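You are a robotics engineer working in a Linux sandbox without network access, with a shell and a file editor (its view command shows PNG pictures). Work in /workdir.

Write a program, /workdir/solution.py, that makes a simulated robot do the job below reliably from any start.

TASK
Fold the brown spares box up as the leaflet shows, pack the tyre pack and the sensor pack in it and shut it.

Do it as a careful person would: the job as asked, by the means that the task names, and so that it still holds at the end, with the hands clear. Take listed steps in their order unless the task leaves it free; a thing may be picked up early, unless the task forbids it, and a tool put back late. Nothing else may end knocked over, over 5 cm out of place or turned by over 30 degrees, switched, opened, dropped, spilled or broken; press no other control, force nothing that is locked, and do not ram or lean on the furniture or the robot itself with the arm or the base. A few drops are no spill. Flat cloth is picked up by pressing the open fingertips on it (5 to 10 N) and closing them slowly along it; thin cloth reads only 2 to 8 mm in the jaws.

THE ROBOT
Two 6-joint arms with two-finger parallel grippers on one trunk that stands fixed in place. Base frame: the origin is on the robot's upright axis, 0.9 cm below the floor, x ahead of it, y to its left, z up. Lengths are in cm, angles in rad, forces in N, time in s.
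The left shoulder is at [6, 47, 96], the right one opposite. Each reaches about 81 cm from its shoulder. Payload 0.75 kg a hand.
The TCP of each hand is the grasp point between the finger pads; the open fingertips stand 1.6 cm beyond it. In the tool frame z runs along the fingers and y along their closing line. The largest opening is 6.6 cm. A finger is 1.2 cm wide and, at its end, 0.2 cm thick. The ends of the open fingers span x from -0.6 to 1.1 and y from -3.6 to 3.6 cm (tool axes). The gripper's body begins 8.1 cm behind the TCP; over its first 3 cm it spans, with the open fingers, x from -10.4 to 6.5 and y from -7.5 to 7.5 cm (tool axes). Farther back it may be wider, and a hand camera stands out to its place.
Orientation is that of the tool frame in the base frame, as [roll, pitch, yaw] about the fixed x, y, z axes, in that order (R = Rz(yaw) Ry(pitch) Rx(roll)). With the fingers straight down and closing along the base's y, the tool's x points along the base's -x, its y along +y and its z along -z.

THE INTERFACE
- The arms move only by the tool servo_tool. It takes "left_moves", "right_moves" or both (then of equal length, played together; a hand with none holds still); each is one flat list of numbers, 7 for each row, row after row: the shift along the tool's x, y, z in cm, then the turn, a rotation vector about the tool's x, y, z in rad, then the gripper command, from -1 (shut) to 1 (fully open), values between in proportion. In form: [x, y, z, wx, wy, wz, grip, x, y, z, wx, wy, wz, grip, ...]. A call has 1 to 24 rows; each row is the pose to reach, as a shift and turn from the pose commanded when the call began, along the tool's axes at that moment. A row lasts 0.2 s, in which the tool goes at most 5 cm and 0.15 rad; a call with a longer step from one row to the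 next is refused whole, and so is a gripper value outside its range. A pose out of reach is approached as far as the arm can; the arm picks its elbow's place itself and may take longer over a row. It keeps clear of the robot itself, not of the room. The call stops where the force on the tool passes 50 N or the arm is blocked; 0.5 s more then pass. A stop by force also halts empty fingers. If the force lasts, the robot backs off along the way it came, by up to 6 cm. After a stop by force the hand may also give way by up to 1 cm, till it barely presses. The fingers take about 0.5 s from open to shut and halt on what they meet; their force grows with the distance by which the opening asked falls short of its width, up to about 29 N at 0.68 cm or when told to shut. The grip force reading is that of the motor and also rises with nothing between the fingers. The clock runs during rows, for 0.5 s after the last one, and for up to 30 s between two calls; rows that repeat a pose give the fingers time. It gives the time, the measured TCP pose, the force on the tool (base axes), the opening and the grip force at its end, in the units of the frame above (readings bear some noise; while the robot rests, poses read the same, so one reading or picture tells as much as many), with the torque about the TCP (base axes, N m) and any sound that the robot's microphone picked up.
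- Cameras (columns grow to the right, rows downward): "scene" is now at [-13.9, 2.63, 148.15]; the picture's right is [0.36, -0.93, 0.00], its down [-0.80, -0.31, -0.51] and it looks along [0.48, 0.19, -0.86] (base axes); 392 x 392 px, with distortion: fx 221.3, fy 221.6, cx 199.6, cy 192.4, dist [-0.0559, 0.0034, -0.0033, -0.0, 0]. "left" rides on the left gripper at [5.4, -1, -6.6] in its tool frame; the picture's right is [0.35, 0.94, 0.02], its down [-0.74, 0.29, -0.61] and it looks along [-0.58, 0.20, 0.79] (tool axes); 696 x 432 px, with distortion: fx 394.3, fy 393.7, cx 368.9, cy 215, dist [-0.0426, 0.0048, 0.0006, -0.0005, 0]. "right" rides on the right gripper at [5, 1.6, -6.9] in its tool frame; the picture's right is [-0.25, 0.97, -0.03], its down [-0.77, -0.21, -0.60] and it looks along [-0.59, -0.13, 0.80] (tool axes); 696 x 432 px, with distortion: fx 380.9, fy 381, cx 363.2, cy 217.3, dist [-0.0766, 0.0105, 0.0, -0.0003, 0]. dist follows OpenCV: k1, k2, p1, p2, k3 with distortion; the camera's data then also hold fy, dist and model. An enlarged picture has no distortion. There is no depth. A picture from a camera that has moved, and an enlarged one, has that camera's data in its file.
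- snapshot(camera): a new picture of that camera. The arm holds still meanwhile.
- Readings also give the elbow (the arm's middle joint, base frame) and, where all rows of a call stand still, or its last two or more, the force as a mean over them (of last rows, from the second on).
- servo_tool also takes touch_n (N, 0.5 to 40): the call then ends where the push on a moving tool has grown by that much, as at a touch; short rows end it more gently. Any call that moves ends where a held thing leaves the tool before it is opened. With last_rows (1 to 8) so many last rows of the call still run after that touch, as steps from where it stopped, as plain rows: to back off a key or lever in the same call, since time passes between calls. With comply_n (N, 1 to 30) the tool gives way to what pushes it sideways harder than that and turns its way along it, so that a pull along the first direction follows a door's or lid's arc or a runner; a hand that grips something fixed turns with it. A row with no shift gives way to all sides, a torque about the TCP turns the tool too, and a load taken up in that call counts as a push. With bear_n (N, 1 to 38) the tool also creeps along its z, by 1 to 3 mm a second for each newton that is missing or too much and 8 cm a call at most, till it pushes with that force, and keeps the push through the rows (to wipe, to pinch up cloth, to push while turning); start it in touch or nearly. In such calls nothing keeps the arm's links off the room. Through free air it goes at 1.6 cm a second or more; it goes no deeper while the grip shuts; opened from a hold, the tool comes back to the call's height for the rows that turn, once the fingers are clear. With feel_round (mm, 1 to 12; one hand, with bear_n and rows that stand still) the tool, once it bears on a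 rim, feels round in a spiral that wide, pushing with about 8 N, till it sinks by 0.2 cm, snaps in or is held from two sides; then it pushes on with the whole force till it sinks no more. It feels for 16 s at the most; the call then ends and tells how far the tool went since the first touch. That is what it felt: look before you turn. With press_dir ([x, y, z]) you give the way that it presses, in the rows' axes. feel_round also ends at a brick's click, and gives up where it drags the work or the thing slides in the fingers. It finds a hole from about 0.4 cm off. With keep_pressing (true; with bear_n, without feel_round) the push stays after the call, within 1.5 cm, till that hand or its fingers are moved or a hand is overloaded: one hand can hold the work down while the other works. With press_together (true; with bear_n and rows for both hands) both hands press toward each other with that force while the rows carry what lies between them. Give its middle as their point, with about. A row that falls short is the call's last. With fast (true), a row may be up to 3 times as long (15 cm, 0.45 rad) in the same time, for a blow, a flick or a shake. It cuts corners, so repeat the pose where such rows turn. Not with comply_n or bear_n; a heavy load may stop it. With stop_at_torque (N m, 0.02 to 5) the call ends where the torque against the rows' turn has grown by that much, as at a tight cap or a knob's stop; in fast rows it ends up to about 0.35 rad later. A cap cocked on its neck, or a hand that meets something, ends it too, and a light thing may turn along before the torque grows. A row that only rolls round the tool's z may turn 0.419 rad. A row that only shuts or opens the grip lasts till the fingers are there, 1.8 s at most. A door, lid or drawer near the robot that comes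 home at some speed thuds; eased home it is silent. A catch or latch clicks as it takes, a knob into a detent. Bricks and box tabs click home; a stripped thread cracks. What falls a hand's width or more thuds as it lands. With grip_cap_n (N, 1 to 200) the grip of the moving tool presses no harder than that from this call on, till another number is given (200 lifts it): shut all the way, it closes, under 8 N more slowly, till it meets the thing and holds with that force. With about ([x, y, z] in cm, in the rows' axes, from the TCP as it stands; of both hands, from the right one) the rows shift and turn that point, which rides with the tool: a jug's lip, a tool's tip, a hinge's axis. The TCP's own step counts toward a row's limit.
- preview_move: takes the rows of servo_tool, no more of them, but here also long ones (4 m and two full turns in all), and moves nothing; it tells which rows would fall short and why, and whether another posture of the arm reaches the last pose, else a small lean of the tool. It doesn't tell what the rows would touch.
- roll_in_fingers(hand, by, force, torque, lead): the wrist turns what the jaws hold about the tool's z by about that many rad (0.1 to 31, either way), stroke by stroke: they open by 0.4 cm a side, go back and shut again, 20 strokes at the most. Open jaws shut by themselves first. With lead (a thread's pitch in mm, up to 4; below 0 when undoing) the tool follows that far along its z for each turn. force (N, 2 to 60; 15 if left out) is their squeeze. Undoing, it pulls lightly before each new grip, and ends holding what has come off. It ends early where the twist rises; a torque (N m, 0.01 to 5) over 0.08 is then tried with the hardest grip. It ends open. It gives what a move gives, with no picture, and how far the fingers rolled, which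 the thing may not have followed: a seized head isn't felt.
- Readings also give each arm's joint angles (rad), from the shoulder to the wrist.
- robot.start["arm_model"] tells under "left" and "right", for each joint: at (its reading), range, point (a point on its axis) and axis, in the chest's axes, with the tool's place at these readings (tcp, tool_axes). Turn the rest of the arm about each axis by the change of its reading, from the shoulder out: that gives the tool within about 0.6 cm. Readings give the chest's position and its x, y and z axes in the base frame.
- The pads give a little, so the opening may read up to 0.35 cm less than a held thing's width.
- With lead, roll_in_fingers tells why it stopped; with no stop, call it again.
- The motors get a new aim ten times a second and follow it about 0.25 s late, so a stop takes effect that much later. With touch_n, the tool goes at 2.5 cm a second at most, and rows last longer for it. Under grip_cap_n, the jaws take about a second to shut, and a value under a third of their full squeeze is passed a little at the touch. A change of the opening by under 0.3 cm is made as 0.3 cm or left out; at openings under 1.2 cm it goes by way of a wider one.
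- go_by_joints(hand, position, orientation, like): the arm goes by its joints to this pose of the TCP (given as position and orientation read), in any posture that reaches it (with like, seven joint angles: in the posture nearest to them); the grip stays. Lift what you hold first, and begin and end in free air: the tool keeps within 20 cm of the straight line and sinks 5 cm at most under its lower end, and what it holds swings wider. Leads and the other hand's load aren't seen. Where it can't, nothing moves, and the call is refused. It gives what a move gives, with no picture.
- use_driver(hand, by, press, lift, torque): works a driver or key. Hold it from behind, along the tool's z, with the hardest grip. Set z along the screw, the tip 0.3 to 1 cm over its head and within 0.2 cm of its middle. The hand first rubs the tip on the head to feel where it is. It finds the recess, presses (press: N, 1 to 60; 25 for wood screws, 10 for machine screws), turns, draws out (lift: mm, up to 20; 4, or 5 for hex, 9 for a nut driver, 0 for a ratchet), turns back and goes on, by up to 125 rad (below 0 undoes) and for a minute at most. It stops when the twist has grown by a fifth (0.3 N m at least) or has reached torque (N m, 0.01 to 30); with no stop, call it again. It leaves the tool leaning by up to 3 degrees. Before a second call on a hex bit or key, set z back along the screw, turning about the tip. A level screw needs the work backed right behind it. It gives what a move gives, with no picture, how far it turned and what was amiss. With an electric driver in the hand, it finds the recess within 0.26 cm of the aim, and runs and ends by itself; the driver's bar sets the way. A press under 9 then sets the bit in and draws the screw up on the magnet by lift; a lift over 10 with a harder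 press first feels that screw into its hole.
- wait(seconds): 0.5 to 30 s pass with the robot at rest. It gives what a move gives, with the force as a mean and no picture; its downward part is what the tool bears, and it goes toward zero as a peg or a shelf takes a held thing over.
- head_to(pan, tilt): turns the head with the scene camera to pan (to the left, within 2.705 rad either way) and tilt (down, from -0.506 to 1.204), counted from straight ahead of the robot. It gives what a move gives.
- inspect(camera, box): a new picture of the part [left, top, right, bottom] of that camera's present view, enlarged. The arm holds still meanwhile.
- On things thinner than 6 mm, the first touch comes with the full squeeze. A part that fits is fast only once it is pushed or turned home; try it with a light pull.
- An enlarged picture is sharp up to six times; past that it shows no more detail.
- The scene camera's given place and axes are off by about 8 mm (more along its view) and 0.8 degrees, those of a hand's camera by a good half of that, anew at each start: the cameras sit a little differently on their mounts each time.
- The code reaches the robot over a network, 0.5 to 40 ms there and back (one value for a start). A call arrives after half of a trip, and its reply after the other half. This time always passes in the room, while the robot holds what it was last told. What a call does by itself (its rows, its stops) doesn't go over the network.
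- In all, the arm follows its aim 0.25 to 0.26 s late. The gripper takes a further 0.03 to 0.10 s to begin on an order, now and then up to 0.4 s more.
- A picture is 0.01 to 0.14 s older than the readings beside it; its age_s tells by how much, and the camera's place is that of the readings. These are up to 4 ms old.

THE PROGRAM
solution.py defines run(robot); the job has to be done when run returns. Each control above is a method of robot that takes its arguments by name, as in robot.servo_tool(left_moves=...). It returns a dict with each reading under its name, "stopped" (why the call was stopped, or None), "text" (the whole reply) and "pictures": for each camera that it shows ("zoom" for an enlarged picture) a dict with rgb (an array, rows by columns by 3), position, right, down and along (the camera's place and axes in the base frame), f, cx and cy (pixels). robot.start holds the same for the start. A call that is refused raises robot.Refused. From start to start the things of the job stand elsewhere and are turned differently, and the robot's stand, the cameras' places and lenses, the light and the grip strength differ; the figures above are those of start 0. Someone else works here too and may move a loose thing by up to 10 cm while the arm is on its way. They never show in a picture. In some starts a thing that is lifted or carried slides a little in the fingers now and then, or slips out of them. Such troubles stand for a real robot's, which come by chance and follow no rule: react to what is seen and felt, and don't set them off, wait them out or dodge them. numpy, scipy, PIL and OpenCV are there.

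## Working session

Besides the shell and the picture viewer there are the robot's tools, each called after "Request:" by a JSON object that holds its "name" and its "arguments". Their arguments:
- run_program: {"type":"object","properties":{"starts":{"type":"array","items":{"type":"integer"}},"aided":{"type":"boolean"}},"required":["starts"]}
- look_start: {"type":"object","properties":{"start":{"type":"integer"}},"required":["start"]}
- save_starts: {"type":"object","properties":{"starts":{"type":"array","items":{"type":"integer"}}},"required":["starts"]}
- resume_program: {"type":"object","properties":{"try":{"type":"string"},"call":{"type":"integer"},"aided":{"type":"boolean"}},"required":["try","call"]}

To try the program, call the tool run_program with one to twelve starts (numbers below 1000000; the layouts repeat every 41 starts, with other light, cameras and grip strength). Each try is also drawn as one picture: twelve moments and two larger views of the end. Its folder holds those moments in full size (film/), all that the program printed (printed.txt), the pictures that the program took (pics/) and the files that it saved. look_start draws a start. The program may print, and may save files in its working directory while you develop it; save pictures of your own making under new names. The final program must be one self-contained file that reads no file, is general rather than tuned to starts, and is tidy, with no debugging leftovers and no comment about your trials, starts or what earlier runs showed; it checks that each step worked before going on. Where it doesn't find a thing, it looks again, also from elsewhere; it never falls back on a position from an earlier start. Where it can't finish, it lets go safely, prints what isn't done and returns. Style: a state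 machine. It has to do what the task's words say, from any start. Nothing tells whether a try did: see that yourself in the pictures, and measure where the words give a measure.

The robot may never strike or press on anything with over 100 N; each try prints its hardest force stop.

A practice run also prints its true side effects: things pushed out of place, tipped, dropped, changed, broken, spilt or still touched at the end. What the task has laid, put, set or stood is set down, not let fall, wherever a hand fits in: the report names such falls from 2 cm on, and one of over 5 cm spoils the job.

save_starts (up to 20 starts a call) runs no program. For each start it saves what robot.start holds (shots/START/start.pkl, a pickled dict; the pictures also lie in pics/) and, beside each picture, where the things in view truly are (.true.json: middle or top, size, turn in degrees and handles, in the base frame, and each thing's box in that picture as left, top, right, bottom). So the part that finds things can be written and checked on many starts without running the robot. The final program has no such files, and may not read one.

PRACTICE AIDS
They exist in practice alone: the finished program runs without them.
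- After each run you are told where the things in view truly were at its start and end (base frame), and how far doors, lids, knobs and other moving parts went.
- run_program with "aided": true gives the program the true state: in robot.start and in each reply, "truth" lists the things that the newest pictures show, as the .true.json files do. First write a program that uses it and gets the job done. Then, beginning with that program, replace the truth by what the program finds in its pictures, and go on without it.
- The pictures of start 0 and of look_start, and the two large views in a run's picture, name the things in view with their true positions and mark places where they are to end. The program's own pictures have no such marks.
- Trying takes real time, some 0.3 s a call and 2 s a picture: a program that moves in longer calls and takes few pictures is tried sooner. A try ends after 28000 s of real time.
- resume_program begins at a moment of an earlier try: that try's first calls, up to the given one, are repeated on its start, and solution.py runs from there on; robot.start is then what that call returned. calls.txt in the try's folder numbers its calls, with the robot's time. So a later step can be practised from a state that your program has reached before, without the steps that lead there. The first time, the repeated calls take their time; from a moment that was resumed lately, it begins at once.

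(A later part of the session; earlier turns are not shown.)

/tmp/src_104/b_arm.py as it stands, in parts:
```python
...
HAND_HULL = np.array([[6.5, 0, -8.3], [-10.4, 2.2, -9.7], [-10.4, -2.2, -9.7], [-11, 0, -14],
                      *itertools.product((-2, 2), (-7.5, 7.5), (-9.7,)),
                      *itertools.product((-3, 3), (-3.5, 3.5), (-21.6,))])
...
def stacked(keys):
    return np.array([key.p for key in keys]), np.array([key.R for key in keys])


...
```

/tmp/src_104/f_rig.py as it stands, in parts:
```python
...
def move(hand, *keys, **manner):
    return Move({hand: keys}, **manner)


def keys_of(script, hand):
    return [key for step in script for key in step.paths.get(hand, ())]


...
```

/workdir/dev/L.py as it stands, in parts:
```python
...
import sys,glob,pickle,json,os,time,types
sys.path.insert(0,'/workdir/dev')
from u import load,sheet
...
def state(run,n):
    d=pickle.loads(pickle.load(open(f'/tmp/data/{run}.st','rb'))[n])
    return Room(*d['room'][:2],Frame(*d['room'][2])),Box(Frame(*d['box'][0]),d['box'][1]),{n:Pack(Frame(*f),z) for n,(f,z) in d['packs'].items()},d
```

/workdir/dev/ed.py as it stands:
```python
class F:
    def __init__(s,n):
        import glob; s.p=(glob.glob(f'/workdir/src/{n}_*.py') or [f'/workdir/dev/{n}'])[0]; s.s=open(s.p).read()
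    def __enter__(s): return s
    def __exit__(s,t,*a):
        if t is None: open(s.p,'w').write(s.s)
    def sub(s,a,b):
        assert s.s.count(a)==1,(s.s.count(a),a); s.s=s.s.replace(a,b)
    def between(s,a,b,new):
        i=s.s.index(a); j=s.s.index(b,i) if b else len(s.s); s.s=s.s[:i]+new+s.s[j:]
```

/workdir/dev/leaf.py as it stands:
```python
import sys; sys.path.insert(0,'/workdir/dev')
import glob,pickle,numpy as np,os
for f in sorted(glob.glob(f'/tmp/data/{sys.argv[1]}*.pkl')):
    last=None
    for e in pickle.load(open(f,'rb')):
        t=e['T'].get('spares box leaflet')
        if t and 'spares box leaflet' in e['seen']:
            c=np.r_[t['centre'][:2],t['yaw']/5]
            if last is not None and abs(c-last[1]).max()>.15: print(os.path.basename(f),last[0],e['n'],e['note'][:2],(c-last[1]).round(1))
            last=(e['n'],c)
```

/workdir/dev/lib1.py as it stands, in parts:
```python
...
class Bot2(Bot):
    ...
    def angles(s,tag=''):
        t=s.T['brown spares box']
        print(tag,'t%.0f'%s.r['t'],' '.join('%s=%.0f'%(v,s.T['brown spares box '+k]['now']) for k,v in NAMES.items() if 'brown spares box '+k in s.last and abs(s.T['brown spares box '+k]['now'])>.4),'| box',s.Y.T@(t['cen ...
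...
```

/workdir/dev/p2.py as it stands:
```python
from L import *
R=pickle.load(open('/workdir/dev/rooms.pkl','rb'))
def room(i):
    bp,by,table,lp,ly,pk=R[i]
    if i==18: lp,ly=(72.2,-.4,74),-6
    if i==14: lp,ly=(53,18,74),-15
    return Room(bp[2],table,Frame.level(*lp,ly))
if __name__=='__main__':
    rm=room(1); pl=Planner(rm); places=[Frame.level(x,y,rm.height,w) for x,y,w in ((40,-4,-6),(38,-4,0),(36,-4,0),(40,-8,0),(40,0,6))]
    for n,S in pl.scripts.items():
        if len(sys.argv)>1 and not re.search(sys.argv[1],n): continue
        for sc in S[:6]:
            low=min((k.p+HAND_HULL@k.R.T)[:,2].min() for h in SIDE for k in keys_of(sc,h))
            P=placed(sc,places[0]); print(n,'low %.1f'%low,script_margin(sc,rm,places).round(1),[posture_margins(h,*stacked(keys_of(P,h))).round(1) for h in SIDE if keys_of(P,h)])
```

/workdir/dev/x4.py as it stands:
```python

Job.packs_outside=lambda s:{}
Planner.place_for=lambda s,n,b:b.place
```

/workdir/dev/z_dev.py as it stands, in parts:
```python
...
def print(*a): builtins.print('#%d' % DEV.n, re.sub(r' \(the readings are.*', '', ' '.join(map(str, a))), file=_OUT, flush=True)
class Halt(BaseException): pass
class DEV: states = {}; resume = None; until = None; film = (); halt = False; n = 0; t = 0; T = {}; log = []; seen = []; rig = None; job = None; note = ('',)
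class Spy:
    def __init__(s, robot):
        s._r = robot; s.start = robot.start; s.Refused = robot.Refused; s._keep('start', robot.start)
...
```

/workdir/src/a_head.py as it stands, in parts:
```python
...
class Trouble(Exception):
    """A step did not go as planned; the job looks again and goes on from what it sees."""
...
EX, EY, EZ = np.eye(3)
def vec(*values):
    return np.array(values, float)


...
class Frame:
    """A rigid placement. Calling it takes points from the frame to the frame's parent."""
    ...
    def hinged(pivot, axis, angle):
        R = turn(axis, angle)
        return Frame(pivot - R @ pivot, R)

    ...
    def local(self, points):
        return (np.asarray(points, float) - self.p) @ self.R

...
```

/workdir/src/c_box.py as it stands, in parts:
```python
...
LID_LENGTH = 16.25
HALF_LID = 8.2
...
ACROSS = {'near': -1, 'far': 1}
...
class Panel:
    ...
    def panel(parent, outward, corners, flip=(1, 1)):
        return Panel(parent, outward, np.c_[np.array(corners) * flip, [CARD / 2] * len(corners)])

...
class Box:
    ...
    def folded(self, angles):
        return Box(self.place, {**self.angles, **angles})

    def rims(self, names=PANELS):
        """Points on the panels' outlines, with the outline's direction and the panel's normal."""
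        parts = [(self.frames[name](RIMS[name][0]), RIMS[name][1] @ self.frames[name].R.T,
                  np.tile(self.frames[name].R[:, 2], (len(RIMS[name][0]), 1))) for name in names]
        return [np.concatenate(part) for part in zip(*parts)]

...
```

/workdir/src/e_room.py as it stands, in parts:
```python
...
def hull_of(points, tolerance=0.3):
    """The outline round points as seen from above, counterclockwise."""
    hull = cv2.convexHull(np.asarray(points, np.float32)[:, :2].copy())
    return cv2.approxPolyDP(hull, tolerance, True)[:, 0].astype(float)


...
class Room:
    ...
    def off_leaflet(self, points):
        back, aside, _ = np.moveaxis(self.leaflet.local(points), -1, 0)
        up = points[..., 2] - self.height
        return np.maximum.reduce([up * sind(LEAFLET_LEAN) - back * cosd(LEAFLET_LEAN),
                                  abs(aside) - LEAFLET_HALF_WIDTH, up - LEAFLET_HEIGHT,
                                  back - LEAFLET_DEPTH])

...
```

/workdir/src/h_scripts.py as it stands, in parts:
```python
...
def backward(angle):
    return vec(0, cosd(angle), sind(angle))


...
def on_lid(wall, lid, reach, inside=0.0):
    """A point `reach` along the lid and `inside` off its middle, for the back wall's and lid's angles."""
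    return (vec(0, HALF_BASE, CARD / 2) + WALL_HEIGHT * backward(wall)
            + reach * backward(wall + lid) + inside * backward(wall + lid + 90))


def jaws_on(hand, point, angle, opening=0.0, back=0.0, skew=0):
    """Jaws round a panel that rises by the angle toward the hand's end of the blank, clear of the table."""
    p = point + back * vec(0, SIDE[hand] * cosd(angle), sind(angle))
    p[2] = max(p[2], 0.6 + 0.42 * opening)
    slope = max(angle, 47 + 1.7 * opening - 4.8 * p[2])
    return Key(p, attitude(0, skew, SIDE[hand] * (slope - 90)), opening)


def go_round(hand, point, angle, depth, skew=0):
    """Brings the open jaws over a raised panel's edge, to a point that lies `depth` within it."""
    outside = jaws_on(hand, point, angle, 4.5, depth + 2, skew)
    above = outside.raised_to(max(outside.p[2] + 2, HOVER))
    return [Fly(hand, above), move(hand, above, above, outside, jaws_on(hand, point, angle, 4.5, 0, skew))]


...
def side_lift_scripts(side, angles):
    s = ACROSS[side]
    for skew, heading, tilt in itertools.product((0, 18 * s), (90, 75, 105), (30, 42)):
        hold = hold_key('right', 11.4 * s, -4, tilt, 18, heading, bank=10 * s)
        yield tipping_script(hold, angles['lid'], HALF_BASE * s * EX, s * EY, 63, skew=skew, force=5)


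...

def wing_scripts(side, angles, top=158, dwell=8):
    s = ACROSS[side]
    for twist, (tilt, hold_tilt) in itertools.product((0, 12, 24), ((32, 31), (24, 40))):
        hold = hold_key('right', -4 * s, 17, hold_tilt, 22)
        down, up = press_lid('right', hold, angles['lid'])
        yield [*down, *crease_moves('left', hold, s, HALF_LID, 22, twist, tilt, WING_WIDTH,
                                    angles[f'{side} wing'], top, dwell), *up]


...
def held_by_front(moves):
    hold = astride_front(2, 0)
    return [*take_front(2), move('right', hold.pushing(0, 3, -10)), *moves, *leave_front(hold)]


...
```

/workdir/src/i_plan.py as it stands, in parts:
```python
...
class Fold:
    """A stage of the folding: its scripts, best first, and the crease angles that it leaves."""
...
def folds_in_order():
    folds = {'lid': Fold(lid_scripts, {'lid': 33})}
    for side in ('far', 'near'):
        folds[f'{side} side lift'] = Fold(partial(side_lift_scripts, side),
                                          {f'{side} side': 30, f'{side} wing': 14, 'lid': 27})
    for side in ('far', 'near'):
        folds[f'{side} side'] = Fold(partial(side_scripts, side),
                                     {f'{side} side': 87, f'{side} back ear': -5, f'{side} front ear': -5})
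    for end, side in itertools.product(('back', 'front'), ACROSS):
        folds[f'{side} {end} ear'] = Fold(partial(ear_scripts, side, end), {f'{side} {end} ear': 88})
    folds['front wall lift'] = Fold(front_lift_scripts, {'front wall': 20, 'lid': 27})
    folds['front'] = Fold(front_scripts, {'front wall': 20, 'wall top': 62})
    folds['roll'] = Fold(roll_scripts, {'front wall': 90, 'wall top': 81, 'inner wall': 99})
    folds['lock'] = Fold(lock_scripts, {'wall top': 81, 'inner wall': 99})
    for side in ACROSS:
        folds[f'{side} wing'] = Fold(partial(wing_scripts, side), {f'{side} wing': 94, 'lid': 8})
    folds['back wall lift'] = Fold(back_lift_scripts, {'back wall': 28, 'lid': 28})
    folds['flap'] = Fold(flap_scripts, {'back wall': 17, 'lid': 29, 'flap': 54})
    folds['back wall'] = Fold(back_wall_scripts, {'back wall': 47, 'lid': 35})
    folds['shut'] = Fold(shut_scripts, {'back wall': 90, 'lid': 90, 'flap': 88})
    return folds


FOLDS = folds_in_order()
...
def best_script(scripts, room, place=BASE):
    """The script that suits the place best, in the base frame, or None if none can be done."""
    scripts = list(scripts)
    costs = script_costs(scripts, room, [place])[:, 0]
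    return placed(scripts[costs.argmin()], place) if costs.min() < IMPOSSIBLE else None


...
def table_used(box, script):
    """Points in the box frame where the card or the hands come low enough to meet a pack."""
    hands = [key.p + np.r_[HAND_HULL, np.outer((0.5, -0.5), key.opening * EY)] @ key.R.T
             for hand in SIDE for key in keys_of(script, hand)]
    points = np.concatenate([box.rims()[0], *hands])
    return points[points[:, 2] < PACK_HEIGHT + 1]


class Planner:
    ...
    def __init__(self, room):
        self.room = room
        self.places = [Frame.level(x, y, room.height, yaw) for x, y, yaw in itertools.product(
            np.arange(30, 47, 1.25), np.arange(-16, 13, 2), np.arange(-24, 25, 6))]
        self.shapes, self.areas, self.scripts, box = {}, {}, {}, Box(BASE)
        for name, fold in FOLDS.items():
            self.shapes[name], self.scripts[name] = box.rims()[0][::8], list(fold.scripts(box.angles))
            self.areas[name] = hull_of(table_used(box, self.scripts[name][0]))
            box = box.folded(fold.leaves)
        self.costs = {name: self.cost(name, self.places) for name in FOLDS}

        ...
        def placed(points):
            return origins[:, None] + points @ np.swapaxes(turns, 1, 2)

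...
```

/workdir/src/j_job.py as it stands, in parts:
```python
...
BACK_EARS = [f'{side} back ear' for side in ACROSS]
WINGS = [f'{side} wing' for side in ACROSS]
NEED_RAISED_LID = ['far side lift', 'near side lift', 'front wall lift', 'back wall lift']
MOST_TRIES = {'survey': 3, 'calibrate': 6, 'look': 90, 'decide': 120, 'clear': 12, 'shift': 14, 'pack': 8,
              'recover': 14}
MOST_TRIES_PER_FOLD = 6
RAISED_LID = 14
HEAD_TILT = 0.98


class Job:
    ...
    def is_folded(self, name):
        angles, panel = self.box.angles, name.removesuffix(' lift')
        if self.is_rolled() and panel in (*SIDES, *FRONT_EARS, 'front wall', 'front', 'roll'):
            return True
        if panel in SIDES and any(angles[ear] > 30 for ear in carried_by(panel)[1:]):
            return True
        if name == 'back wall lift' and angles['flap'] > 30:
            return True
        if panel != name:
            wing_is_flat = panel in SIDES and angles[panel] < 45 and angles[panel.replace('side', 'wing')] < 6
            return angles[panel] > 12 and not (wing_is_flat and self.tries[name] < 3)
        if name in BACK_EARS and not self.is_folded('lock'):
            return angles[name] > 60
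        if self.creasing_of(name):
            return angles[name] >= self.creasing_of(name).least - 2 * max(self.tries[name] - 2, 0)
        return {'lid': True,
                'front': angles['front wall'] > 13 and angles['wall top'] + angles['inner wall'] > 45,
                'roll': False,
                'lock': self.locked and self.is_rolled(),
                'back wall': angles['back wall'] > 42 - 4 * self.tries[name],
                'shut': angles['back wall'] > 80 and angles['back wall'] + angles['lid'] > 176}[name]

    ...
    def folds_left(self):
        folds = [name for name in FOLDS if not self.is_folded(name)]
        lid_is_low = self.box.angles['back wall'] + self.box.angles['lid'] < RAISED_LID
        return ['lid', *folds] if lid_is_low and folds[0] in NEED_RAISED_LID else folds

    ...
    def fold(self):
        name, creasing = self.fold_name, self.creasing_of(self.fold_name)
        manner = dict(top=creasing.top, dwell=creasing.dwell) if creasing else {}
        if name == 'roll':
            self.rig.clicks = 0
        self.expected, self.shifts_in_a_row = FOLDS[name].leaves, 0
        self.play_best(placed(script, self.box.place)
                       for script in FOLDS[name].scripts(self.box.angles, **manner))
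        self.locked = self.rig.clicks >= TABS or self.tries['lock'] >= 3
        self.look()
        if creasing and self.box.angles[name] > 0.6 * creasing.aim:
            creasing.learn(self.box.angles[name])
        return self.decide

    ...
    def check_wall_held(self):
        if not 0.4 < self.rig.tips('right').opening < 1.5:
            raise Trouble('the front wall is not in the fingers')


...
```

```bash
cd /workdir && sed -n 5,16p runs/106_start6/out.txt | cut -c1-120; cat > /tmp/v.py <<'E'
import sys; sys.path.insert(0,'/workdir/dev')
from L import *
for f in sorted(glob.glob('/tmp/data/10[46]*.st')):
    run=os.path.basename(f)[:-3]
    n=[int(l.split()[0][1:]) for l in open(f'/workdir/runs/{run}/out.txt') if '> far side lift' in l]
    if not n: continue
    room,box,packs,d=state(run,n[0])
    s=best_script((placed(x,box.place) for x in side_lift_scripts('far',box.angles)),room)
    tips,R=stacked(keys_of(s,'left')); hull=tips[:,None]+HAND_HULL@np.swapaxes(R,1,2); o=room.off_leaflet(hull)
    t=d['T'].get('spares box leaflet'); i=np.unravel_index(o.argmin(),o.shape)
    print(run,round(o.min(),1),i[0],HAND_HULL[i[1]],room.leaflet.local(hull[i]).round(1),t and (room.leaflet.local(Frame(*d['off'])(vec(*t['centre']))).round(1),round(room.leaflet.yaw-t['yaw']-90)))
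E
python3 /tmp/v.py
```

```text
#113 > shift 39 -14 6
#127 at 38.2 -13.7 1 > shift 39 -12 6
#137 at 39.9 -11.7 7 > calibrate t[ 58. -32.]
#211 cal [-0.29  0.14  0.12  0.35]
#211 leaflet [55. 28.] -6
#214 > lid
#234 LID=31 at 40.4 -12.3 6 > clear s[ 60. -22.]
#247 > far side lift
#268 fS=34 fW=18 LID=26 > near side lift
#287 nS=26(32) nW=15(19) at 40.2 -12.3 5 > far side
#303 fS=87 at 40.1 -12.5 3 > shift 40 -8 6
#315 at 40.0 -8.0 6 > near side
104_start0 6.1 18 [-11.   0. -14.] [-4.9 11.8  3.9] (array([ 8.7, -0.1, 13.3]), 0)
104_start1 8.3 18 [-10.4  -2.2  -9.7] [-5.2  0.9  8.1] (array([ 9. , -0.3, 13.3]), 1)
104_start13 2.1 18 [-10.4  -2.2  -9.7] [ 1.7 20.3  8.1] (array([ 9.1, -0.1, 13.3]), -1)
104_start14 5.1 18 [-10.4  -2.2  -9.7] [-3.4  3.3  4.4] (array([ 9.4, -0.1, 13.3]), 1)
104_start15 2.9 18 [-10.4  -2.2  -9.7] [ 0.9 -5.   8.1] (array([ 9. , -0. , 13.2]), -1)
104_start16 2.8 18 [-11.   0. -14.] [-1.1 14.7  3.9] (array([ 9.3, -0. , 13.3]), 0)
104_start18 14.1 18 [-11.   0. -14.] [-13.8  30.5   3.9] (array([ 8.9, -0.4, 13.2]), 0)
104_start2 1.6 18 [-11.   0. -14.] [0.2 0.1 3.9] (array([ 9.1, -0.2, 13.2]), 0)
104_start5 2.5 18 [-11.   0. -14.] [1.6 9.7 8.8] (array([ 8.8,  0.1, 13.2]), 0)
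104_start9 3.2 18 [-11.   0. -14.] [-1.7  2.9  3.9] (array([ 9. , -0.2, 13.3]), 0)
106_start0 5.7 18 [-11.   0. -14.] [-4.4 11.2  3.9] (array([ 8.7, -0.2, 13.3]), 0)
106_start10 2.8 18 [-10.4  -2.2  -9.7] [-0.9 -2.3  4.4] (array([ 9.2, -0.1, 13.3]), -1)
106_start12 14.5 18 [-10.4  -2.2  -9.7] [-14.    4.9   4.4] (array([ 9. , -0.3, 13.3]), 0)
106_start17 3.2 18 [-10.4  -2.2  -9.7] [ 0.6 21.3  8.1] (array([ 8.8, -0.1, 13.3]), 1)
106_start18 13.8 18 [-11.   0. -14.] [-13.5  30.5   3.9] (array([ 8.9, -0.4, 13.2]), 0)
106_start19 2.9 18 [-11.   0. -14.] [ 1.2 17.1  8.8] (array([ 9.2,  0.1, 13.3]), 0)
106_start44 9.2 18 [-10.4  -2.2  -9.7] [-4.8 30.2  8.1] (array([ 8.9, -0. , 13.2]), 0)
106_start48 3.2 18 [-10.4  -2.2  -9.7] [0.5 1.8 8.1] (array([ 9.3,  0.2, 13.3]), 0)
106_start49 5.1 18 [-10.4  -2.2  -9.7] [-1.6 25.8  8.1] (array([ 9.2, -0.1, 13.3]), 0)
106_start5 2.9 18 [-11.   0. -14.] [ 1.2 10.8  8.8] (array([ 9.2, -0. , 13.2]), 0)
106_start53 14.7 18 [-10.4  -2.2  -9.7] [-14.2   4.9   4.4] (array([ 9.1, -0.3, 13.2]), 0)
106_start6 2.1 18 [-10.4  -2.2  -9.7] [ 1.8 -1.   8.1] (array([ 8.9, -0.3, 13.3]), 0)
```

```bash
cd /workdir && sed -n 120,160p dev/z_dev.py; cat dev/x2.py dev/x7.py; dev/rs 106_start6 247 "DEV.film=['far side lift']; DEV.rows=8; DEV.view=[[0,10,0],[36,60,20]]; DEV.until=lambda s: s.fold_name!='far side lift'" x2.py x4.py
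```

```text
        e = j.box.place.change_to(DEV.off @ true_place())[[0, 1, 5]]
        if abs(e - DEV.shown.get('e', 0)).max() > .3: o.append('moved%s' % e.round(1)); DEV.shown['e'] = e
    for h, a in s.arms.items():
        if a.key and not s.is_parked(h) and h[0] in tag:
            o.append('%s d%s F%s' % (h[0], ((s.tips(h).p - a.key.p) @ j.box.place.R).round(1), (vec(*s.readings[h + '_force']) @ j.box.place.R).round().astype(int)))
    print('   ', *o)
DEV.view = None; DEV.shown = {}; DEV.rows = 24
_follow = Rig.follow
def follow(s, step):
    global ROWS_PER_CALL
    on = DEV.job.planner and (DEV.state in DEV.film or DEV.state == 'fold' and DEV.job.fold_name in DEV.film)
    if not on: return _follow(s, step)
    ROWS_PER_CALL = DEV.rows; c = s.call
    def call(name, **k):
        r = c(name, **k)
        if name == 'servo_tool' and (DEV.only is None or DEV.only in step.paths) and min(DEV.job.box.place.local(s.tips(h).p)[2] for h in step.paths) < DEV.below: shot(s, ''.join(h[0] for h in step.paths))
        return r
    s.call = call
    try: _follow(s, step)
    finally: del s.call; ROWS_PER_CALL = 24
Rig.follow = follow; DEV.only = None; DEV.below = 8
_ct = Job.count_try
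def count_try(s, state):
    DEV.state = state; DEV.shown = {}
    if state == 'recover' and DEV.halt: shot(s.rig, 'lr'); raise Halt
    _ct(s, state)
Job.count_try = count_try

def _more(s,r):
    DEV.note=('extra',); b=s.box
    for n in DEV.ex:
        if tname(n) not in DEV.seen and 'ear' not in n or n==s.fold_name: s.rig.look_at(b.frames[n](PANELS[n].outline),5)
_wrap(Job,'see_box',before=lambda s:setattr(DEV,'ex',list(s.expected)),after=_more)

def do(s,*names):
    for n in names:
        s.fold_name=n; DEV.state='fold'; DEV.shown={}; s.fold(); print(n, {SHORT[k]:round(v) for k,v in true_angles().items() if abs(v)>2}, s.box.place.p[:2], round(s.box.place.yaw))
/workdir/runs/106_start6
```

Request:
{"name": "resume_program", "arguments": {"try": "106_start6", "call": 247, "aided": true}}

```text
start 6: the program ran to its end; ended at 336 s after 4 calls; force stops 0; side effects: none; picture: runs/107_start6/film.png
truly, at the start (base frame, cm): brown spares box middle [31.9, 16.6, 74.8], turned -5.0 degrees; tyre pack middle [42.4, -17.1, 75.6], turned -90.0 degrees; brown spares box inside top [32.0, 16.7, 74.9], turned -5.0 degrees; sensor pack middle [30.7, -13.5, 75.6], turned -113.0 degrees; brown spares box inner wall middle [30.4, -0.6, 74.8], turned to -0.0 degrees (shut 90.0, open 0.0); brown spares box wall top middle [30.6, 2.3, 74.8], turned to -0.0 degrees (shut 90.0, open 0.0); brown spares box front wall middle [30.9, 5.3, 74.8], turned to -0.0 degrees (shut 90.0, open 0.0); brown spares box right front ear middle [42.2, 4.3, 74.8], turned to -0.0 degrees (shut 90.0, open 0.0); brown spares box back wall middle [33.0, 27.8, 74.8], turned to -0.0 degrees (shut 90.0, open 0.0); brown spares box right side middle [43.2, 15.5, 74.8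], turned to -0.0 degrees (shut 90.0, open 0.0); brown spares box right back ear middle [44.2, 26.7, 74.8], turned to 0.0 degrees (shut 90.0, open 0.0); brown spares box left side middle [20.7, 17.6, 74.8], turned to -0.0 degrees (shut 90.0, open 0.0); brown spares box left back ear middle [21.7, 28.8, 74.8], turned to 0.0 degrees (shut 90.0, open 0.0); brown spares box lid middle [34.0, 38.6, 74.8], turned to 0.0 degrees (shut 90.0, open 0.0); brown spares box right lid wing middle [44.2, 38.0, 74.8], turned to 0.0 degrees (shut 90.0, open 0.0); spares box leaflet middle [64.4, 26.1, 87.9], turned -96.0 degrees
truly, at the end (base frame, cm): brown spares box middle [40.8, -12.5, 74.8], turned 6.0 degrees; tyre pack middle [58.6, -32.6, 75.6], turned -165.0 degrees; brown spares box inside top [40.8, -12.3, 74.9], turned 6.0 degrees; sensor pack middle [63.3, -23.3, 75.6], turned -157.0 degrees; brown spares box inner wall middle [42.6, -29.7, 74.8], turned to -0.0 degrees (shut 90.0, open 0.0); brown spares box left front ear middle [30.8, -24.9, 74.8], turned to 0.0 degrees (shut 90.0, open 0.0); brown spares box wall top middle [42.3, -26.7, 74.8], turned to -0.0 degrees (shut 90.0, open 0.0); brown spares box lid flap middle [37.7, 17.1, 84.4], turned to 1.4 degrees (shut 90.0, open 0.0); brown spares box front wall middle [42.0, -23.8, 74.8], turned to 0.1 degrees (shut 90.0, open 0.0); spares box leaflet middle [64.4, 26.1, 87.9], turned -96.0 degrees; brown spares box right front ear middle [53.2, -22.5, 74.8], turned to 0.0 degrees (shut 90.0, open 0.0); brown spares box left side middle [29.6, -13.7, 74.8], turned to 0.0 degrees (shut 90.0, open 0.0)
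truly, parts that move: brown spares box inner wall turns from 90 (shut) to 0 (open) degrees: -0 at the start, -0 to -0 on the way, -0 at the end; brown spares box wall top turns from 90 (shut) to 0 (open) degrees: -0 at the start, -0 to -0 on the way, -0 at the end; brown spares box front wall turns from 90 (shut) to 0 (open) degrees: -0 at the start, -0 to 0.1 on the way, 0.1 at the end; brown spares box right front ear turns from 90 (shut) to 0 (open) degrees: -0 at the start, -0 to -0 on the way, 0 at the end; brown spares box back wall turns from 90 (shut) to 0 (open) degrees: -0 at the start, -0 to -0 on the way, -0 at the end; brown spares box right side turns from 90 (shut) to 0 (open) degrees: -0 at the start, -0 to -0 on the way, 0 at the end; brown spares box right back ear turns from 90 (shut) to 0 (open) degrees: 0 at the start, 0 to 0 on the way, 0 at the end; brown spares box left side turns from 90 (shut) to 0 (open) degrees: -0 at the start, -0 to -0 on the way, 0 at the end
```

```bash
cd /workdir && dev/o 1 0; python3 dev/leaf.py 107; dev/f 107 6 300 4:22
```

```text
== 107_start6Traceback (most recent call last):
  File "/workdir/dev/f", line 11, in <module>
    sheet(ims,int(a[1] or 5),'/tmp/a.png'); print(len(ims))
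    ~~~~~^^^^^^^^^^^^^^^^^^^^^^^^^^^^^^^^^
  File "/workdir/dev/u.py", line 23, in sheet
    w=max(i.width for i in ims);h=max(i.height for i in ims)
ValueError: max() iterable argument is empty
```

View /tmp/a.png

```text
The path /tmp/a.png does not exist. Please provide a valid path.
```

```bash
cd /workdir && cat runs/107_start6/out.txt | cut -c1-400; cat dev/x4.py
```

```text
#251 Traceback (most recent call last):
  File "solution.py", line 2025, in run
    state = state()
  File "solution.py", line 2401, in g
    r = f(s, *a, **k)
  File "solution.py", line 2401, in g
    r = f(s, *a, **k)
  File "solution.py", line 2128, in decide
    self.goal = self.planner.place_for(folds, self.box, self.shifts_in_a_row)
                ~~~~~~~~~~~~~~~~~~~~~~^^^^^^^^^^^^^^^^^^^^^^^^^^^^^^^^^^^^^^^
TypeError: <lambda>() takes 3 positional arguments but 4 were given

#251 sim 330 real 11 cpu 7

Job.packs_outside=lambda s:{}
Planner.place_for=lambda s,n,b:b.place
```

```bash
cd /workdir && sed -i 's/lambda s,n,b:b.place/lambda s,n,b,k:b.place/' dev/x4.py && cat > /tmp/e.py <<'E'
import sys; sys.path.insert(0,'/workdir/dev')
from ed import F
with F('h') as f:
    f.sub("def wing_scripts(",'''def wing_lift_scripts(side, angles, top=65):
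    """For a wing that has stayed flat: the left jaws take it by its faces and turn it up."""
    s, lid = ACROSS[side], angles['lid']

    def on_wing(pitch):
        return on_lid(0, pitch, LID_LENGTH - 4) + s * (HALF_LID + 2.4) * EX

    def turned(pitch, angle, opening=0.0, back=0.0):
        return jaws_on('left', on_wing(pitch), pitch, opening, back).placed(
            Frame.hinged(on_lid(0, pitch, 0) + s * HALF_LID * EX, -s * backward(pitch), angle))

    for pitch in (36, 44, 30):
        yield held_by_front([
            *go_round('left', on_wing(lid), lid, 3),
            move('left', turned(pitch, 0, 4.5), turned(pitch, 0, 1.3), turned(pitch, 0), still_rows=3),
            move('left', *(turned(pitch, angle) for angle in np.linspace(0, top, 12)), dwell=4),
            move('left', *[turned(pitch, top / 2, 3)] * 3, turned(pitch, top / 2, 3, 12))])


def wing_scripts(''')
with F('i') as f:
    f.sub('''    for side in ACROSS:
        folds[f'{side} wing'] =''','''    for side in ACROSS:
        folds[f'{side} wing lift'] = Fold(partial(wing_lift_scripts, side), {f'{side} wing': 27})
    for side in ACROSS:
        folds[f'{side} wing'] =''')
    f.sub('''            self.shapes[name], self.scripts[name] = box.rims()[0][::8], list(fold.scripts(box.angles))
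            self.areas[name] = hull_of(table_used(box, self.scripts[name][0]))
            box = box.folded(fold.leaves)
''','''            self.scripts[name] = list(fold.scripts(box.angles))
            self.areas[name] = hull_of(table_used(box, self.scripts[name][0]))
            before, box = box, box.folded(fold.leaves)
            self.shapes[name] = np.r_[before.rims()[0], box.rims()[0]][::8]
''')
with F('j') as f:
    f.between("        if panel != name:\n","        if name in BACK_EARS",'''        if panel != name and panel in WINGS:
            comes_with_side = angles[panel.replace('wing', 'side')] < 12
            return comes_with_side or angles[panel] > (20 if self.tries[panel] else 5)
        if panel != name:
            return angles[panel] > 12
''')
    f.sub("NEED_RAISED_LID = ['far side lift', 'near side lift', 'front wall lift', 'back wall lift']\n","")
    f.sub("folds[0] in NEED_RAISED_LID","folds[0].endswith('lift')")
E
python3 /tmp/e.py; python3 dev/p2.py "wing lift" | head -40;  dev/rs 106_start6 247 "DEV.film=['far side lift']; DEV.rows=8; DEV.below=30; DEV.only='left'; DEV.view=[[0,10,0],[36,60,20]]; DEV.until=lambda s: s.fold_name!='far side lift'" x2.py x4.py
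```

```text
near wing lift low 3.5 [ 8.4  2.4  0.7  4.9 -0.3] [array([  8.8, -23.3]), array([11. , -4.2])]
near wing lift low 3.5 [ 8.   2.4  0.7  4.9 -0.3] [array([  8.8, -24. ]), array([11. , -4.2])]
near wing lift low 3.5 [ 8.6  2.4  0.7  4.4 -0.3] [array([  8.8, -23.4]), array([11. , -4.2])]
far wing lift low 3.5 [ 5.4  9.2 10.2  7.8  6.9] [array([5.4, 5.4]), array([11. , -4.2])]
far wing lift low 3.5 [ 5.4  9.2 10.2  7.8  6.9] [array([5.4, 3.8]), array([11. , -4.2])]
far wing lift low 3.5 [ 6.7 10.6 11.5  9.   6.9] [array([5.4, 5.4]), array([11. , -4.2])]
/workdir/runs/106_start6
```

Request:
{"name": "resume_program", "arguments": {"try": "106_start6", "call": 247, "aided": true}}

```text
start 6: the program ran to its end; ended at 381 s after 42 calls; force stops 0; side effects: none; picture: runs/108_start6/film.png
truly, at the start (base frame, cm): brown spares box middle [31.9, 16.6, 74.8], turned -5.0 degrees; tyre pack middle [42.4, -17.1, 75.6], turned -90.0 degrees; brown spares box inside top [32.0, 16.7, 74.9], turned -5.0 degrees; sensor pack middle [30.7, -13.5, 75.6], turned -113.0 degrees; brown spares box inner wall middle [30.4, -0.6, 74.8], turned to -0.0 degrees (shut 90.0, open 0.0); brown spares box wall top middle [30.6, 2.3, 74.8], turned to -0.0 degrees (shut 90.0, open 0.0); brown spares box front wall middle [30.9, 5.3, 74.8], turned to -0.0 degrees (shut 90.0, open 0.0); brown spares box right front ear middle [42.2, 4.3, 74.8], turned to -0.0 degrees (shut 90.0, open 0.0); brown spares box back wall middle [33.0, 27.8, 74.8], turned to -0.0 degrees (shut 90.0, open 0.0); brown spares box right side middle [43.2, 15.5, 74.8], turned to -0.0 degrees (shut 90.0, open 0.0); brown spares box right back ear middle [44.2, 26.7, 74.8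], turned to 0.0 degrees (shut 90.0, open 0.0); brown spares box left side middle [20.7, 17.6, 74.8], turned to -0.0 degrees (shut 90.0, open 0.0); brown spares box left back ear middle [21.7, 28.8, 74.8], turned to 0.0 degrees (shut 90.0, open 0.0); brown spares box lid middle [34.0, 38.6, 74.8], turned to 0.0 degrees (shut 90.0, open 0.0); brown spares box right lid wing middle [44.2, 38.0, 74.8], turned to 0.0 degrees (shut 90.0, open 0.0); spares box leaflet middle [64.4, 26.1, 87.9], turned -96.0 degrees
truly, at the end (base frame, cm): brown spares box middle [40.8, -12.3, 74.8], turned 6.0 degrees; tyre pack middle [58.6, -32.6, 75.6], turned -165.0 degrees; brown spares box inside top [40.8, -12.1, 75.0], turned 6.0 degrees; sensor pack middle [63.3, -23.3, 75.6], turned -157.0 degrees; brown spares box inner wall middle [42.7, -29.5, 74.9], turned to -0.0 degrees (shut 90.0, open 0.0); brown spares box left front ear middle [30.8, -24.8, 74.8], turned to 0.4 degrees (shut 90.0, open 0.0); brown spares box wall top middle [42.4, -26.5, 74.9], turned to -0.0 degrees (shut 90.0, open 0.0); brown spares box lid flap middle [37.4, 18.0, 83.1], turned to 1.4 degrees (shut 90.0, open 0.0); brown spares box front wall middle [42.0, -23.6, 74.8], turned to 0.9 degrees (shut 90.0, open 0.0); brown spares box right front ear middle [52.8, -22.3, 76.2], turned to 0.1 degrees (shut 90.0, open 0.0); brown spares box left side middle [29.5, -13.6, 74.8], turned to 0.0 degrees (shut 90.0, open 0.0); spares box leaflet middle [65.9, 26.0, 87.9], turned -93.0 degrees
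truly, parts that move: brown spares box inner wall turns from 90 (shut) to 0 (open) degrees: -0 at the start, -0 to -0 on the way, -0 at the end; brown spares box wall top turns from 90 (shut) to 0 (open) degrees: -0 at the start, -0 to -0 on the way, -0 at the end; brown spares box front wall turns from 90 (shut) to 0 (open) degrees: -0 at the start, -0 to 6 on the way, 0.9 at the end; brown spares box right front ear turns from 90 (shut) to 0 (open) degrees: -0 at the start, -2.3 to 0.1 on the way, 0.1 at the end; brown spares box back wall turns from 90 (shut) to 0 (open) degrees: -0 at the start, -1.1 to 4.6 on the way, -1 at the end; brown spares box right side turns from 90 (shut) to 0 (open) degrees: -0 at the start, -0 to 61.1 on the way, 32.8 at the end; brown spares box right back ear turns from 90 (shut) to 0 (open) degrees: 0 at the start, 0 to 1 on the way, 1 at the end; brown spares box left side turns from 90 (shut) to 0 (open) degrees: -0 at the start, -0 to -0 on the way, 0 at the end
```

```bash
cd /workdir && dev/o 1 0; python3 dev/leaf.py 108; dev/f 108 5 330
```

```text
== 108_start6
108_start6.pkl 251 268 ('film', 'l') [ 1.4 -0.1  0.6]
11
```

View /tmp/a.png

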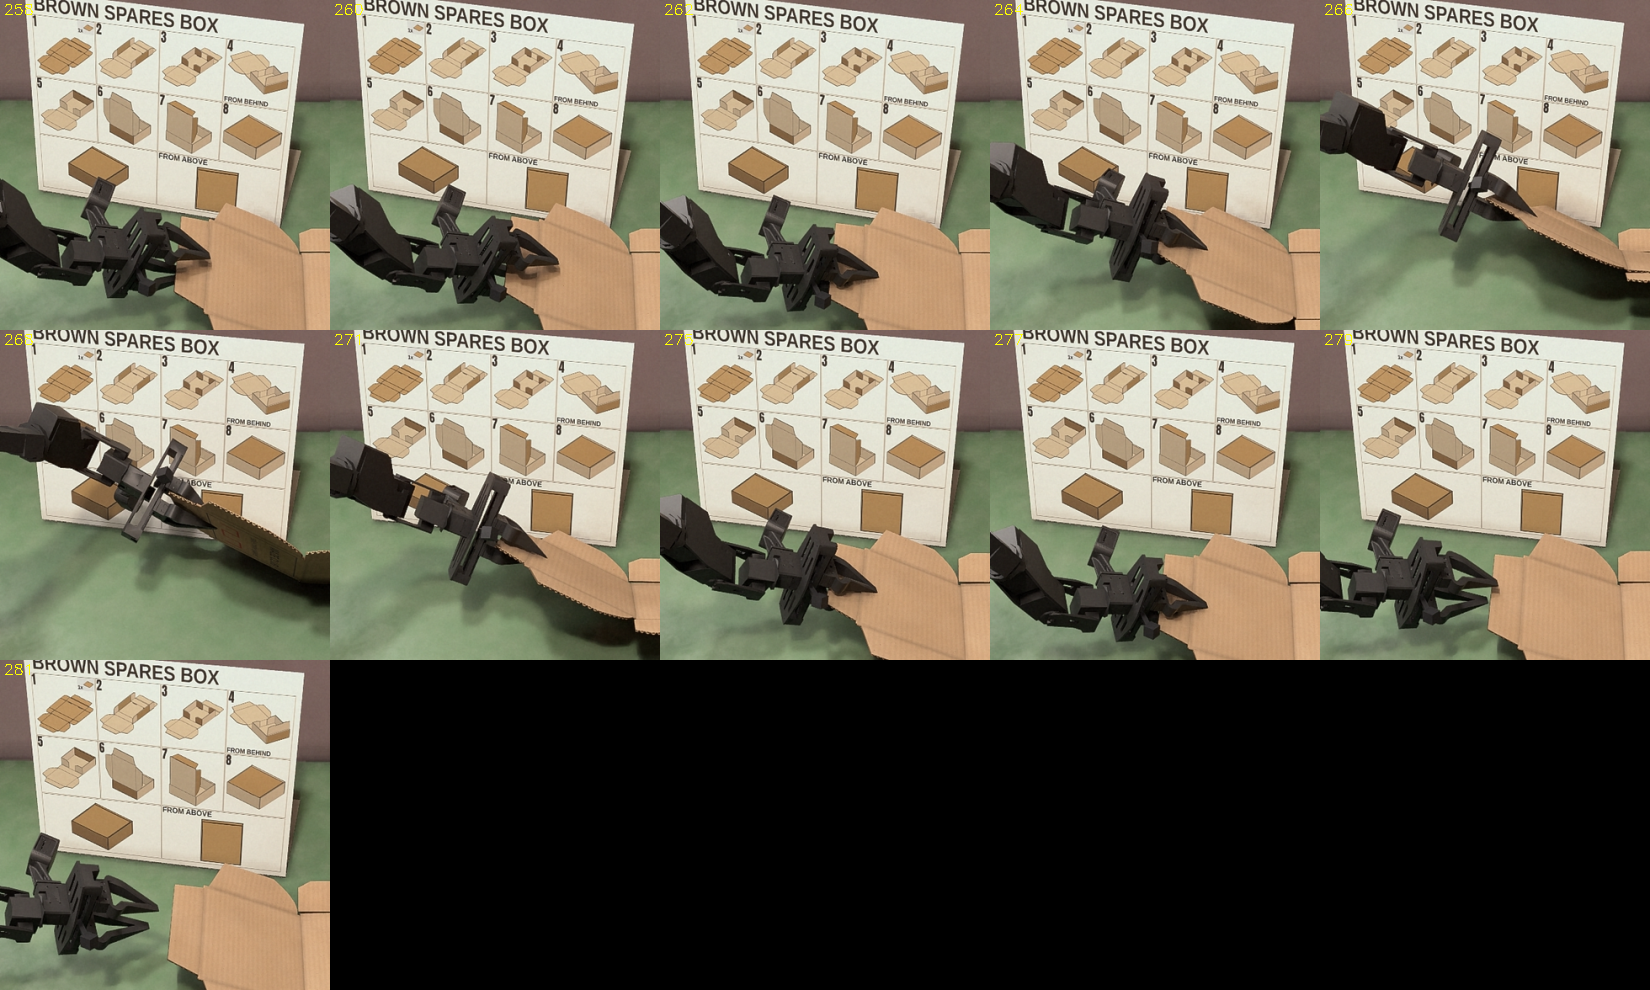

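```bash
cd /workdir && cat > /tmp/e.py <<'E'
import sys; sys.path.insert(0,'/workdir/dev')
from ed import F
with F('i') as f:
    f.sub('''    """A stage of the folding: its scripts, best first, and the crease angles that it leaves."""
    scripts: object
    leaves: dict
''','''    """A stage of the folding: its scripts, the angles that it leaves, and a point that the card swings out to."""
    scripts: object
    leaves: dict
    swing: tuple = (0, 0, 0)
''')
    f.sub("f'{side} wing': 14, 'lid': 27})","f'{side} wing': 14, 'lid': 27},\n                                          (16 * ACROSS[side], 26, 0))")
    f.sub("np.r_[before.rims()[0], box.rims()[0]][::8]","np.r_[[fold.swing], before.rims()[0], box.rims()[0]][::8]")
E
python3 /tmp/e.py; python3 dev/sim.py "2,5,6,7,10,14,16,19" | grep -v "The box"; python3 dev/sim.py "2,5,6,7,10,14,16,19" 2| grep -v "The box"; dev/rs 106_start10 580 "DEV.film=['near wing lift','far wing lift']; DEV.rows=12; DEV.below=30; DEV.only='left'; DEV.view=[[-16,-10,0],[16,40,20]]; DEV.until=lambda s: s.tries[s.fold_name]>2" x2.py
```

```text
2 0 6s Ct(60,-24) Cs(58,-14) [36 -16] Ct(63,-23) [40 -14] Cs(62,-12) [39 -8] P P
5 0 8s Cs(63,-22) Rt(45,-8) Ct(63,-11) [42 -10] Ct(64,-12) [42 -4] Rt(58,-10) Rt(52,-20) P P
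6 0 5s Ct(60,-32) Cs(62,-22) [39 -14] [40 -14] [40 -8] [36 -8] P P
7 0 4s Ct(62,-35) Cs(30,-38) [41 -16] [42 -12] [40 -8] P P
10 0 4s Ct(57,-34) [36 -16] Rs(59,-22) [40 -14] [39 -10] P P
14 0 5s Cs(30,-35) Rt(57,-22) [32 -6] Cs(30,-41) [39 -14] [40 -10] [38 -8] [35 -12] P P
16 0 4s Ct(30,-40) Cs(52,-40) [40 -14] [42 -12] [40 -8] P P
19 0 4s Cs(33,-41) Ct(57,-40) [41 -16] [42 -12] [40 -8] P P
2 2 6s M(55,-3) Cs(63,-24) [40 -16] Rt(59,-6) [40 -14] Ct(63,-14) [39 -8] P P
5 2 8s M(47,-1) Cs(63,-20) Lt(46,-8) Ct(63,-10) [42 -10] Ct(64,-11) [44 -4] Rt(59,-7) Rt(46,-21) P P
6 2 5s M(36,-21) Ct(57,-34) Cs(60,-23) [38 -14] [39 -14] [40 -8] [35 -10] P P
7 2 4s M(41,-20) Ct(28,-40) Cs(60,-36) [41 -16] [42 -12] [40 -8] P P
10 2 6s M(47,-21) Ct(56,-34) [35 -16] Cs(57,-23) Cs(60,-24) [39 -14] [40 -10] [32 -16] [38 -10] P P
14 2 6s M(35,-16) Cs(50,-30) Ct(56,-18) [32 -10] Cs(52,-38) Ct(60,-29) [38 -16] [41 -10] [34 -4] [35 -12] P P
16 2 5s M(29,-22) Ct(28,-38) Cs(52,-36) [39 -12] [40 -12] [39 -2] P P
19 2 4s M(39,-22) Ct(42,-44) [40 -16] [42 -12] [39 -10] P P
/workdir/runs/106_start10
```

Request:
{"name": "resume_program", "arguments": {"try": "106_start10", "call": 580, "aided": true}}

```text
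start 10: the program ran to its end; ended at 1115 s after 130 calls; force stops 1, the hardest at 51 N; side effects: none; picture: runs/109_start10/film.png
truly, at the start (base frame, cm): brown spares box middle [27.5, 10.9, 73.6], turned 4.0 degrees; tyre pack middle [39.8, -25.6, 74.3], turned -67.0 degrees; brown spares box inside top [27.5, 11.1, 73.7], turned 4.0 degrees; sensor pack middle [52.7, -5.4, 74.4], turned 99.0 degrees; brown spares box right side middle [38.8, 11.8, 73.6], turned to -0.0 degrees (shut 90.0, open 0.0); brown spares box back wall middle [26.7, 22.2, 73.6], turned to -0.0 degrees (shut 90.0, open 0.0); brown spares box right back ear middle [37.9, 23.0, 73.6], turned to 0.0 degrees (shut 90.0, open 0.0); brown spares box front wall middle [28.4, -0.4, 73.6], turned to -0.0 degrees (shut 90.0, open 0.0); brown spares box right front ear middle [39.6, 0.5, 73.6], turned to -0.0 degrees (shut 90.0, open 0.0); brown spares box wall top middle [28.6, -3.4, 73.6], turned to -0.0 degrees (shut 90.0, open 0.0); brown spares box lid middle [25.9, 33.0, 73.6], turned to 0.0 degrees (shut 90.0, open 0.0); brown spares box right lid wing middle [36.1, 34.1, 73.6], turned to 0.0 degrees (shut 90.0, open 0.0); spares box leaflet middle [59.6, 25.7, 86.7], turned -85.0 degrees; brown spares box inner wall middle [28.8, -6.3, 73.6], turned to -0.0 degrees (shut 90.0, open 0.0); brown spares box lid flap middle [25.1, 43.3, 73.6], turned to 0.0 degrees (shut 90.0, open 0.0)
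truly, at the end (base frame, cm): brown spares box middle [38.6, -11.4, 73.6], turned 12.0 degrees; tyre pack middle [61.9, -32.2, 74.3], turned -165.0 degrees; brown spares box inside top [38.5, -11.2, 73.7], turned 12.0 degrees; sensor pack middle [63.1, -21.8, 74.4], turned 24.0 degrees; brown spares box inner wall middle [41.2, -23.6, 79.7], turned to -0.8 degrees (shut 90.0, open 0.0); brown spares box wall top middle [41.4, -24.1, 76.8], turned to 68.3 degrees (shut 90.0, open 0.0); brown spares box lid flap middle [32.1, 18.2, 82.2], turned to 1.1 degrees (shut 90.0, open 0.0); brown spares box left front ear middle [33.8, -20.5, 76.9], turned to 99.0 degrees (shut 90.0, open 0.0); brown spares box front wall middle [40.9, -22.1, 75.0], turned to 33.2 degrees (shut 90.0, open 0.0); spares box leaflet middle [59.6, 25.7, 86.7], turned -85.0 degrees; brown spares box right front ear middle [46.7, -17.7, 76.9], turned to 98.2 degrees (shut 90.0, open 0.0); brown spares box left side middle [29.4, -13.4, 76.1], turned to 73.4 degrees (shut 90.0, open 0.0)
truly, parts that move: brown spares box right side turns from 90 (shut) to 0 (open) degrees: -0 at the start, -0 to 144.2 on the way, 73.6 at the end; brown spares box back wall turns from 90 (shut) to 0 (open) degrees: -0 at the start, -1.5 to 6.2 on the way, -0.6 at the end; brown spares box right back ear turns from 90 (shut) to 0 (open) degrees: 0 at the start, -22.2 to 148.2 on the way, 87.7 at the end; brown spares box front wall turns from 90 (shut) to 0 (open) degrees: -0 at the start, -0 to 111.7 on the way, 33.2 at the end; brown spares box right front ear turns from 90 (shut) to 0 (open) degrees: -0 at the start, -22.2 to 172 on the way, 98.2 at the end; brown spares box wall top turns from 90 (shut) to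 0 (open) degrees: -0 at the start, -0 to 136.9 on the way, 68.3 at the end; brown spares box lid turns from 90 (shut) to 0 (open) degrees: 0 at the start, 0 to 68.9 on the way, 28.3 at the end; brown spares box right lid wing turns from 90 (shut) to 0 (open) degrees: 0 at the start, 0 to 31.6 on the way, 12.3 at the end
```

```bash
cd /workdir && dev/o 1 60; python3 dev/leaf.py 109; dev/f 109 6 280 :12
```

```text
== 109_start10
#586 nS=70 fS=80(89) nB=84(87) fB=91 nF=89(99) fF=81(98) FW=90(37) WT=80(65) IW=98(-1) nW=-7(1) fW=6 LID=27 at 38.4 -11.4 12 > shift 35 -12 -6
#590 shift: the front wall is not in the fingers
#597 fS=77 nW=-7(12) fW=6(12) > shift 35 -12 -6
#601 shift: the front wall is not in the fingers
#608 > shift 35 -12 -6
#612 shift: the front wall is not in the fingers
#619 > near back ear
#623 fold: the front wall is not in the fingers
#631 > shift 35 -12 -6
#635 shift: the front wall is not in the fingers
#642 > shift 35 -12 -6
#646 shift: the front wall is not in the fingers
#653 WT=81(69) > shift 35 -12 -6
#657 shift: the front wall is not in the fingers
#664 fF=77(98) > near back ear
#668 fold: the front wall is not in the fingers
#676 FW=95(33) > shift 35 -12 -6
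#680 shift: the front wall is not in the fingers
#687 > shift 35 -12 -6
#691 shift: the front wall is not in the fingers
#698 > near back ear
#702 fold: the front wall is not in the fingers
#710 > shift 35 -12 -6
#710 sim 1112 real 144 cpu 38Traceback (most recent call last):
  File "/workdir/dev/f", line 11, in <module>
    sheet(ims,int(a[1] or 5),'/tmp/a.png'); print(len(ims))
    ~~~~~^^^^^^^^^^^^^^^^^^^^^^^^^^^^^^^^^
  File "/workdir/dev/u.py", line 23, in sheet
    w=max(i.width for i in ims);h=max(i.height for i in ims)
ValueError: max() iterable argument is empty
```

```bash
cd /workdir && cat > /tmp/e.py <<'E'
import sys; sys.path.insert(0,'/workdir/dev')
from ed import F
with F('j') as f:
    f.sub("        self.expected, self.shifts_in_a_row = FOLDS[name].leaves, 0\n","        self.expected, self.shifts_in_a_row = SPRUNG_OPEN if name == 'lock' else FOLDS[name].leaves, 0\n")
    f.sub("RAISED_LID = 14\n","RAISED_LID = 14\nSPRUNG_OPEN = {'front wall': 36, 'wall top': 62, 'inner wall': 30}\n")
    f.sub("""            raise Trouble('the front wall is not""","""            self.expected = SPRUNG_OPEN
            raise Trouble('the front wall is not""")
E
python3 /tmp/e.py; dev/rs 106_start10 580 "DEV.film=['near wing lift','far wing lift']; DEV.rows=12; DEV.below=30; DEV.only='left'; DEV.view=[[-16,-10,0],[16,40,20]]; DEV.until=lambda s: s.tries[s.fold_name]>2 or s.tries['recover']>3
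_if=Job.is_folded
Job.is_folded=lambda s,n: s.tries[n]>0 if 'wing lift' in n else _if(s,n)" x2.py
```

```text
/workdir/runs/106_start10
```

Request:
{"name": "resume_program", "arguments": {"try": "106_start10", "call": 580, "aided": true}}

```text
start 10: the program ran to its end; ended at 1778 s after 456 calls; force stops 2, the hardest at 50 N; side effects: none; picture: runs/110_start10/film.png
truly, at the start (base frame, cm): brown spares box middle [27.5, 10.9, 73.6], turned 4.0 degrees; tyre pack middle [39.8, -25.6, 74.3], turned -67.0 degrees; brown spares box inside top [27.5, 11.1, 73.7], turned 4.0 degrees; sensor pack middle [52.7, -5.4, 74.4], turned 99.0 degrees; brown spares box right side middle [38.8, 11.8, 73.6], turned to -0.0 degrees (shut 90.0, open 0.0); brown spares box back wall middle [26.7, 22.2, 73.6], turned to -0.0 degrees (shut 90.0, open 0.0); brown spares box right back ear middle [37.9, 23.0, 73.6], turned to 0.0 degrees (shut 90.0, open 0.0); brown spares box front wall middle [28.4, -0.4, 73.6], turned to -0.0 degrees (shut 90.0, open 0.0); brown spares box right front ear middle [39.6, 0.5, 73.6], turned to -0.0 degrees (shut 90.0, open 0.0); brown spares box wall top middle [28.6, -3.4, 73.6], turned to -0.0 degrees (shut 90.0, open 0.0); brown spares box lid middle [25.9, 33.0, 73.6], turned to 0.0 degrees (shut 90.0, open 0.0); brown spares box right lid wing middle [36.1, 34.1, 73.6], turned to 0.0 degrees (shut 90.0, open 0.0); spares box leaflet middle [59.6, 25.7, 86.7], turned -85.0 degrees; brown spares box inner wall middle [28.8, -6.3, 73.6], turned to -0.0 degrees (shut 90.0, open 0.0); brown spares box lid flap middle [25.1, 43.3, 73.6], turned to 0.0 degrees (shut 90.0, open 0.0)
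truly, at the end (base frame, cm): brown spares box middle [39.4, -9.2, 73.6], turned 14.0 degrees; brown spares box wall top middle [41.4, -17.3, 78.9], turned to 89.9 degrees (shut 90.0, open 0.0); spares box leaflet middle [59.6, 25.7, 86.7], turned -85.0 degrees; brown spares box front wall middle [41.5, -17.6, 76.2], turned to 89.5 degrees (shut 90.0, open 0.0); brown spares box lid flap middle [41.2, -16.5, 76.9], turned to 88.3 degrees (shut 90.0, open 0.0); brown spares box inner wall middle [41.3, -16.9, 76.2], turned to 89.4 degrees (shut 90.0, open 0.0)
truly, parts that move: brown spares box right side turns from 90 (shut) to 0 (open) degrees: -0 at the start, -0 to 91.8 on the way, 89.2 at the end; brown spares box back wall turns from 90 (shut) to 0 (open) degrees: -0 at the start, -3 to 90.6 on the way, 87.7 at the end; brown spares box right back ear turns from 90 (shut) to 0 (open) degrees: 0 at the start, 0 to 154.6 on the way, 91.1 at the end; brown spares box front wall turns from 90 (shut) to 0 (open) degrees: -0 at the start, -0 to 92.7 on the way, 89.5 at the end; brown spares box right front ear turns from 90 (shut) to 0 (open) degrees: -0 at the start, -0 to 120.1 on the way, 89.6 at the end; brown spares box wall top turns from 90 (shut) to 0 (open) degrees: -0 at the start, -0 to 97.5 on the way, 89.9 at the end; brown spares box lid turns from 90 (shut) to 0 (open) degrees: 0 at the start, 0 to 91.3 on the way, 91.3 at the end; brown spares box right lid wing turns from 90 (shut) to 0 (open) degrees: 0 at the start, 0 to 155 on the way, 92 at the end
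```

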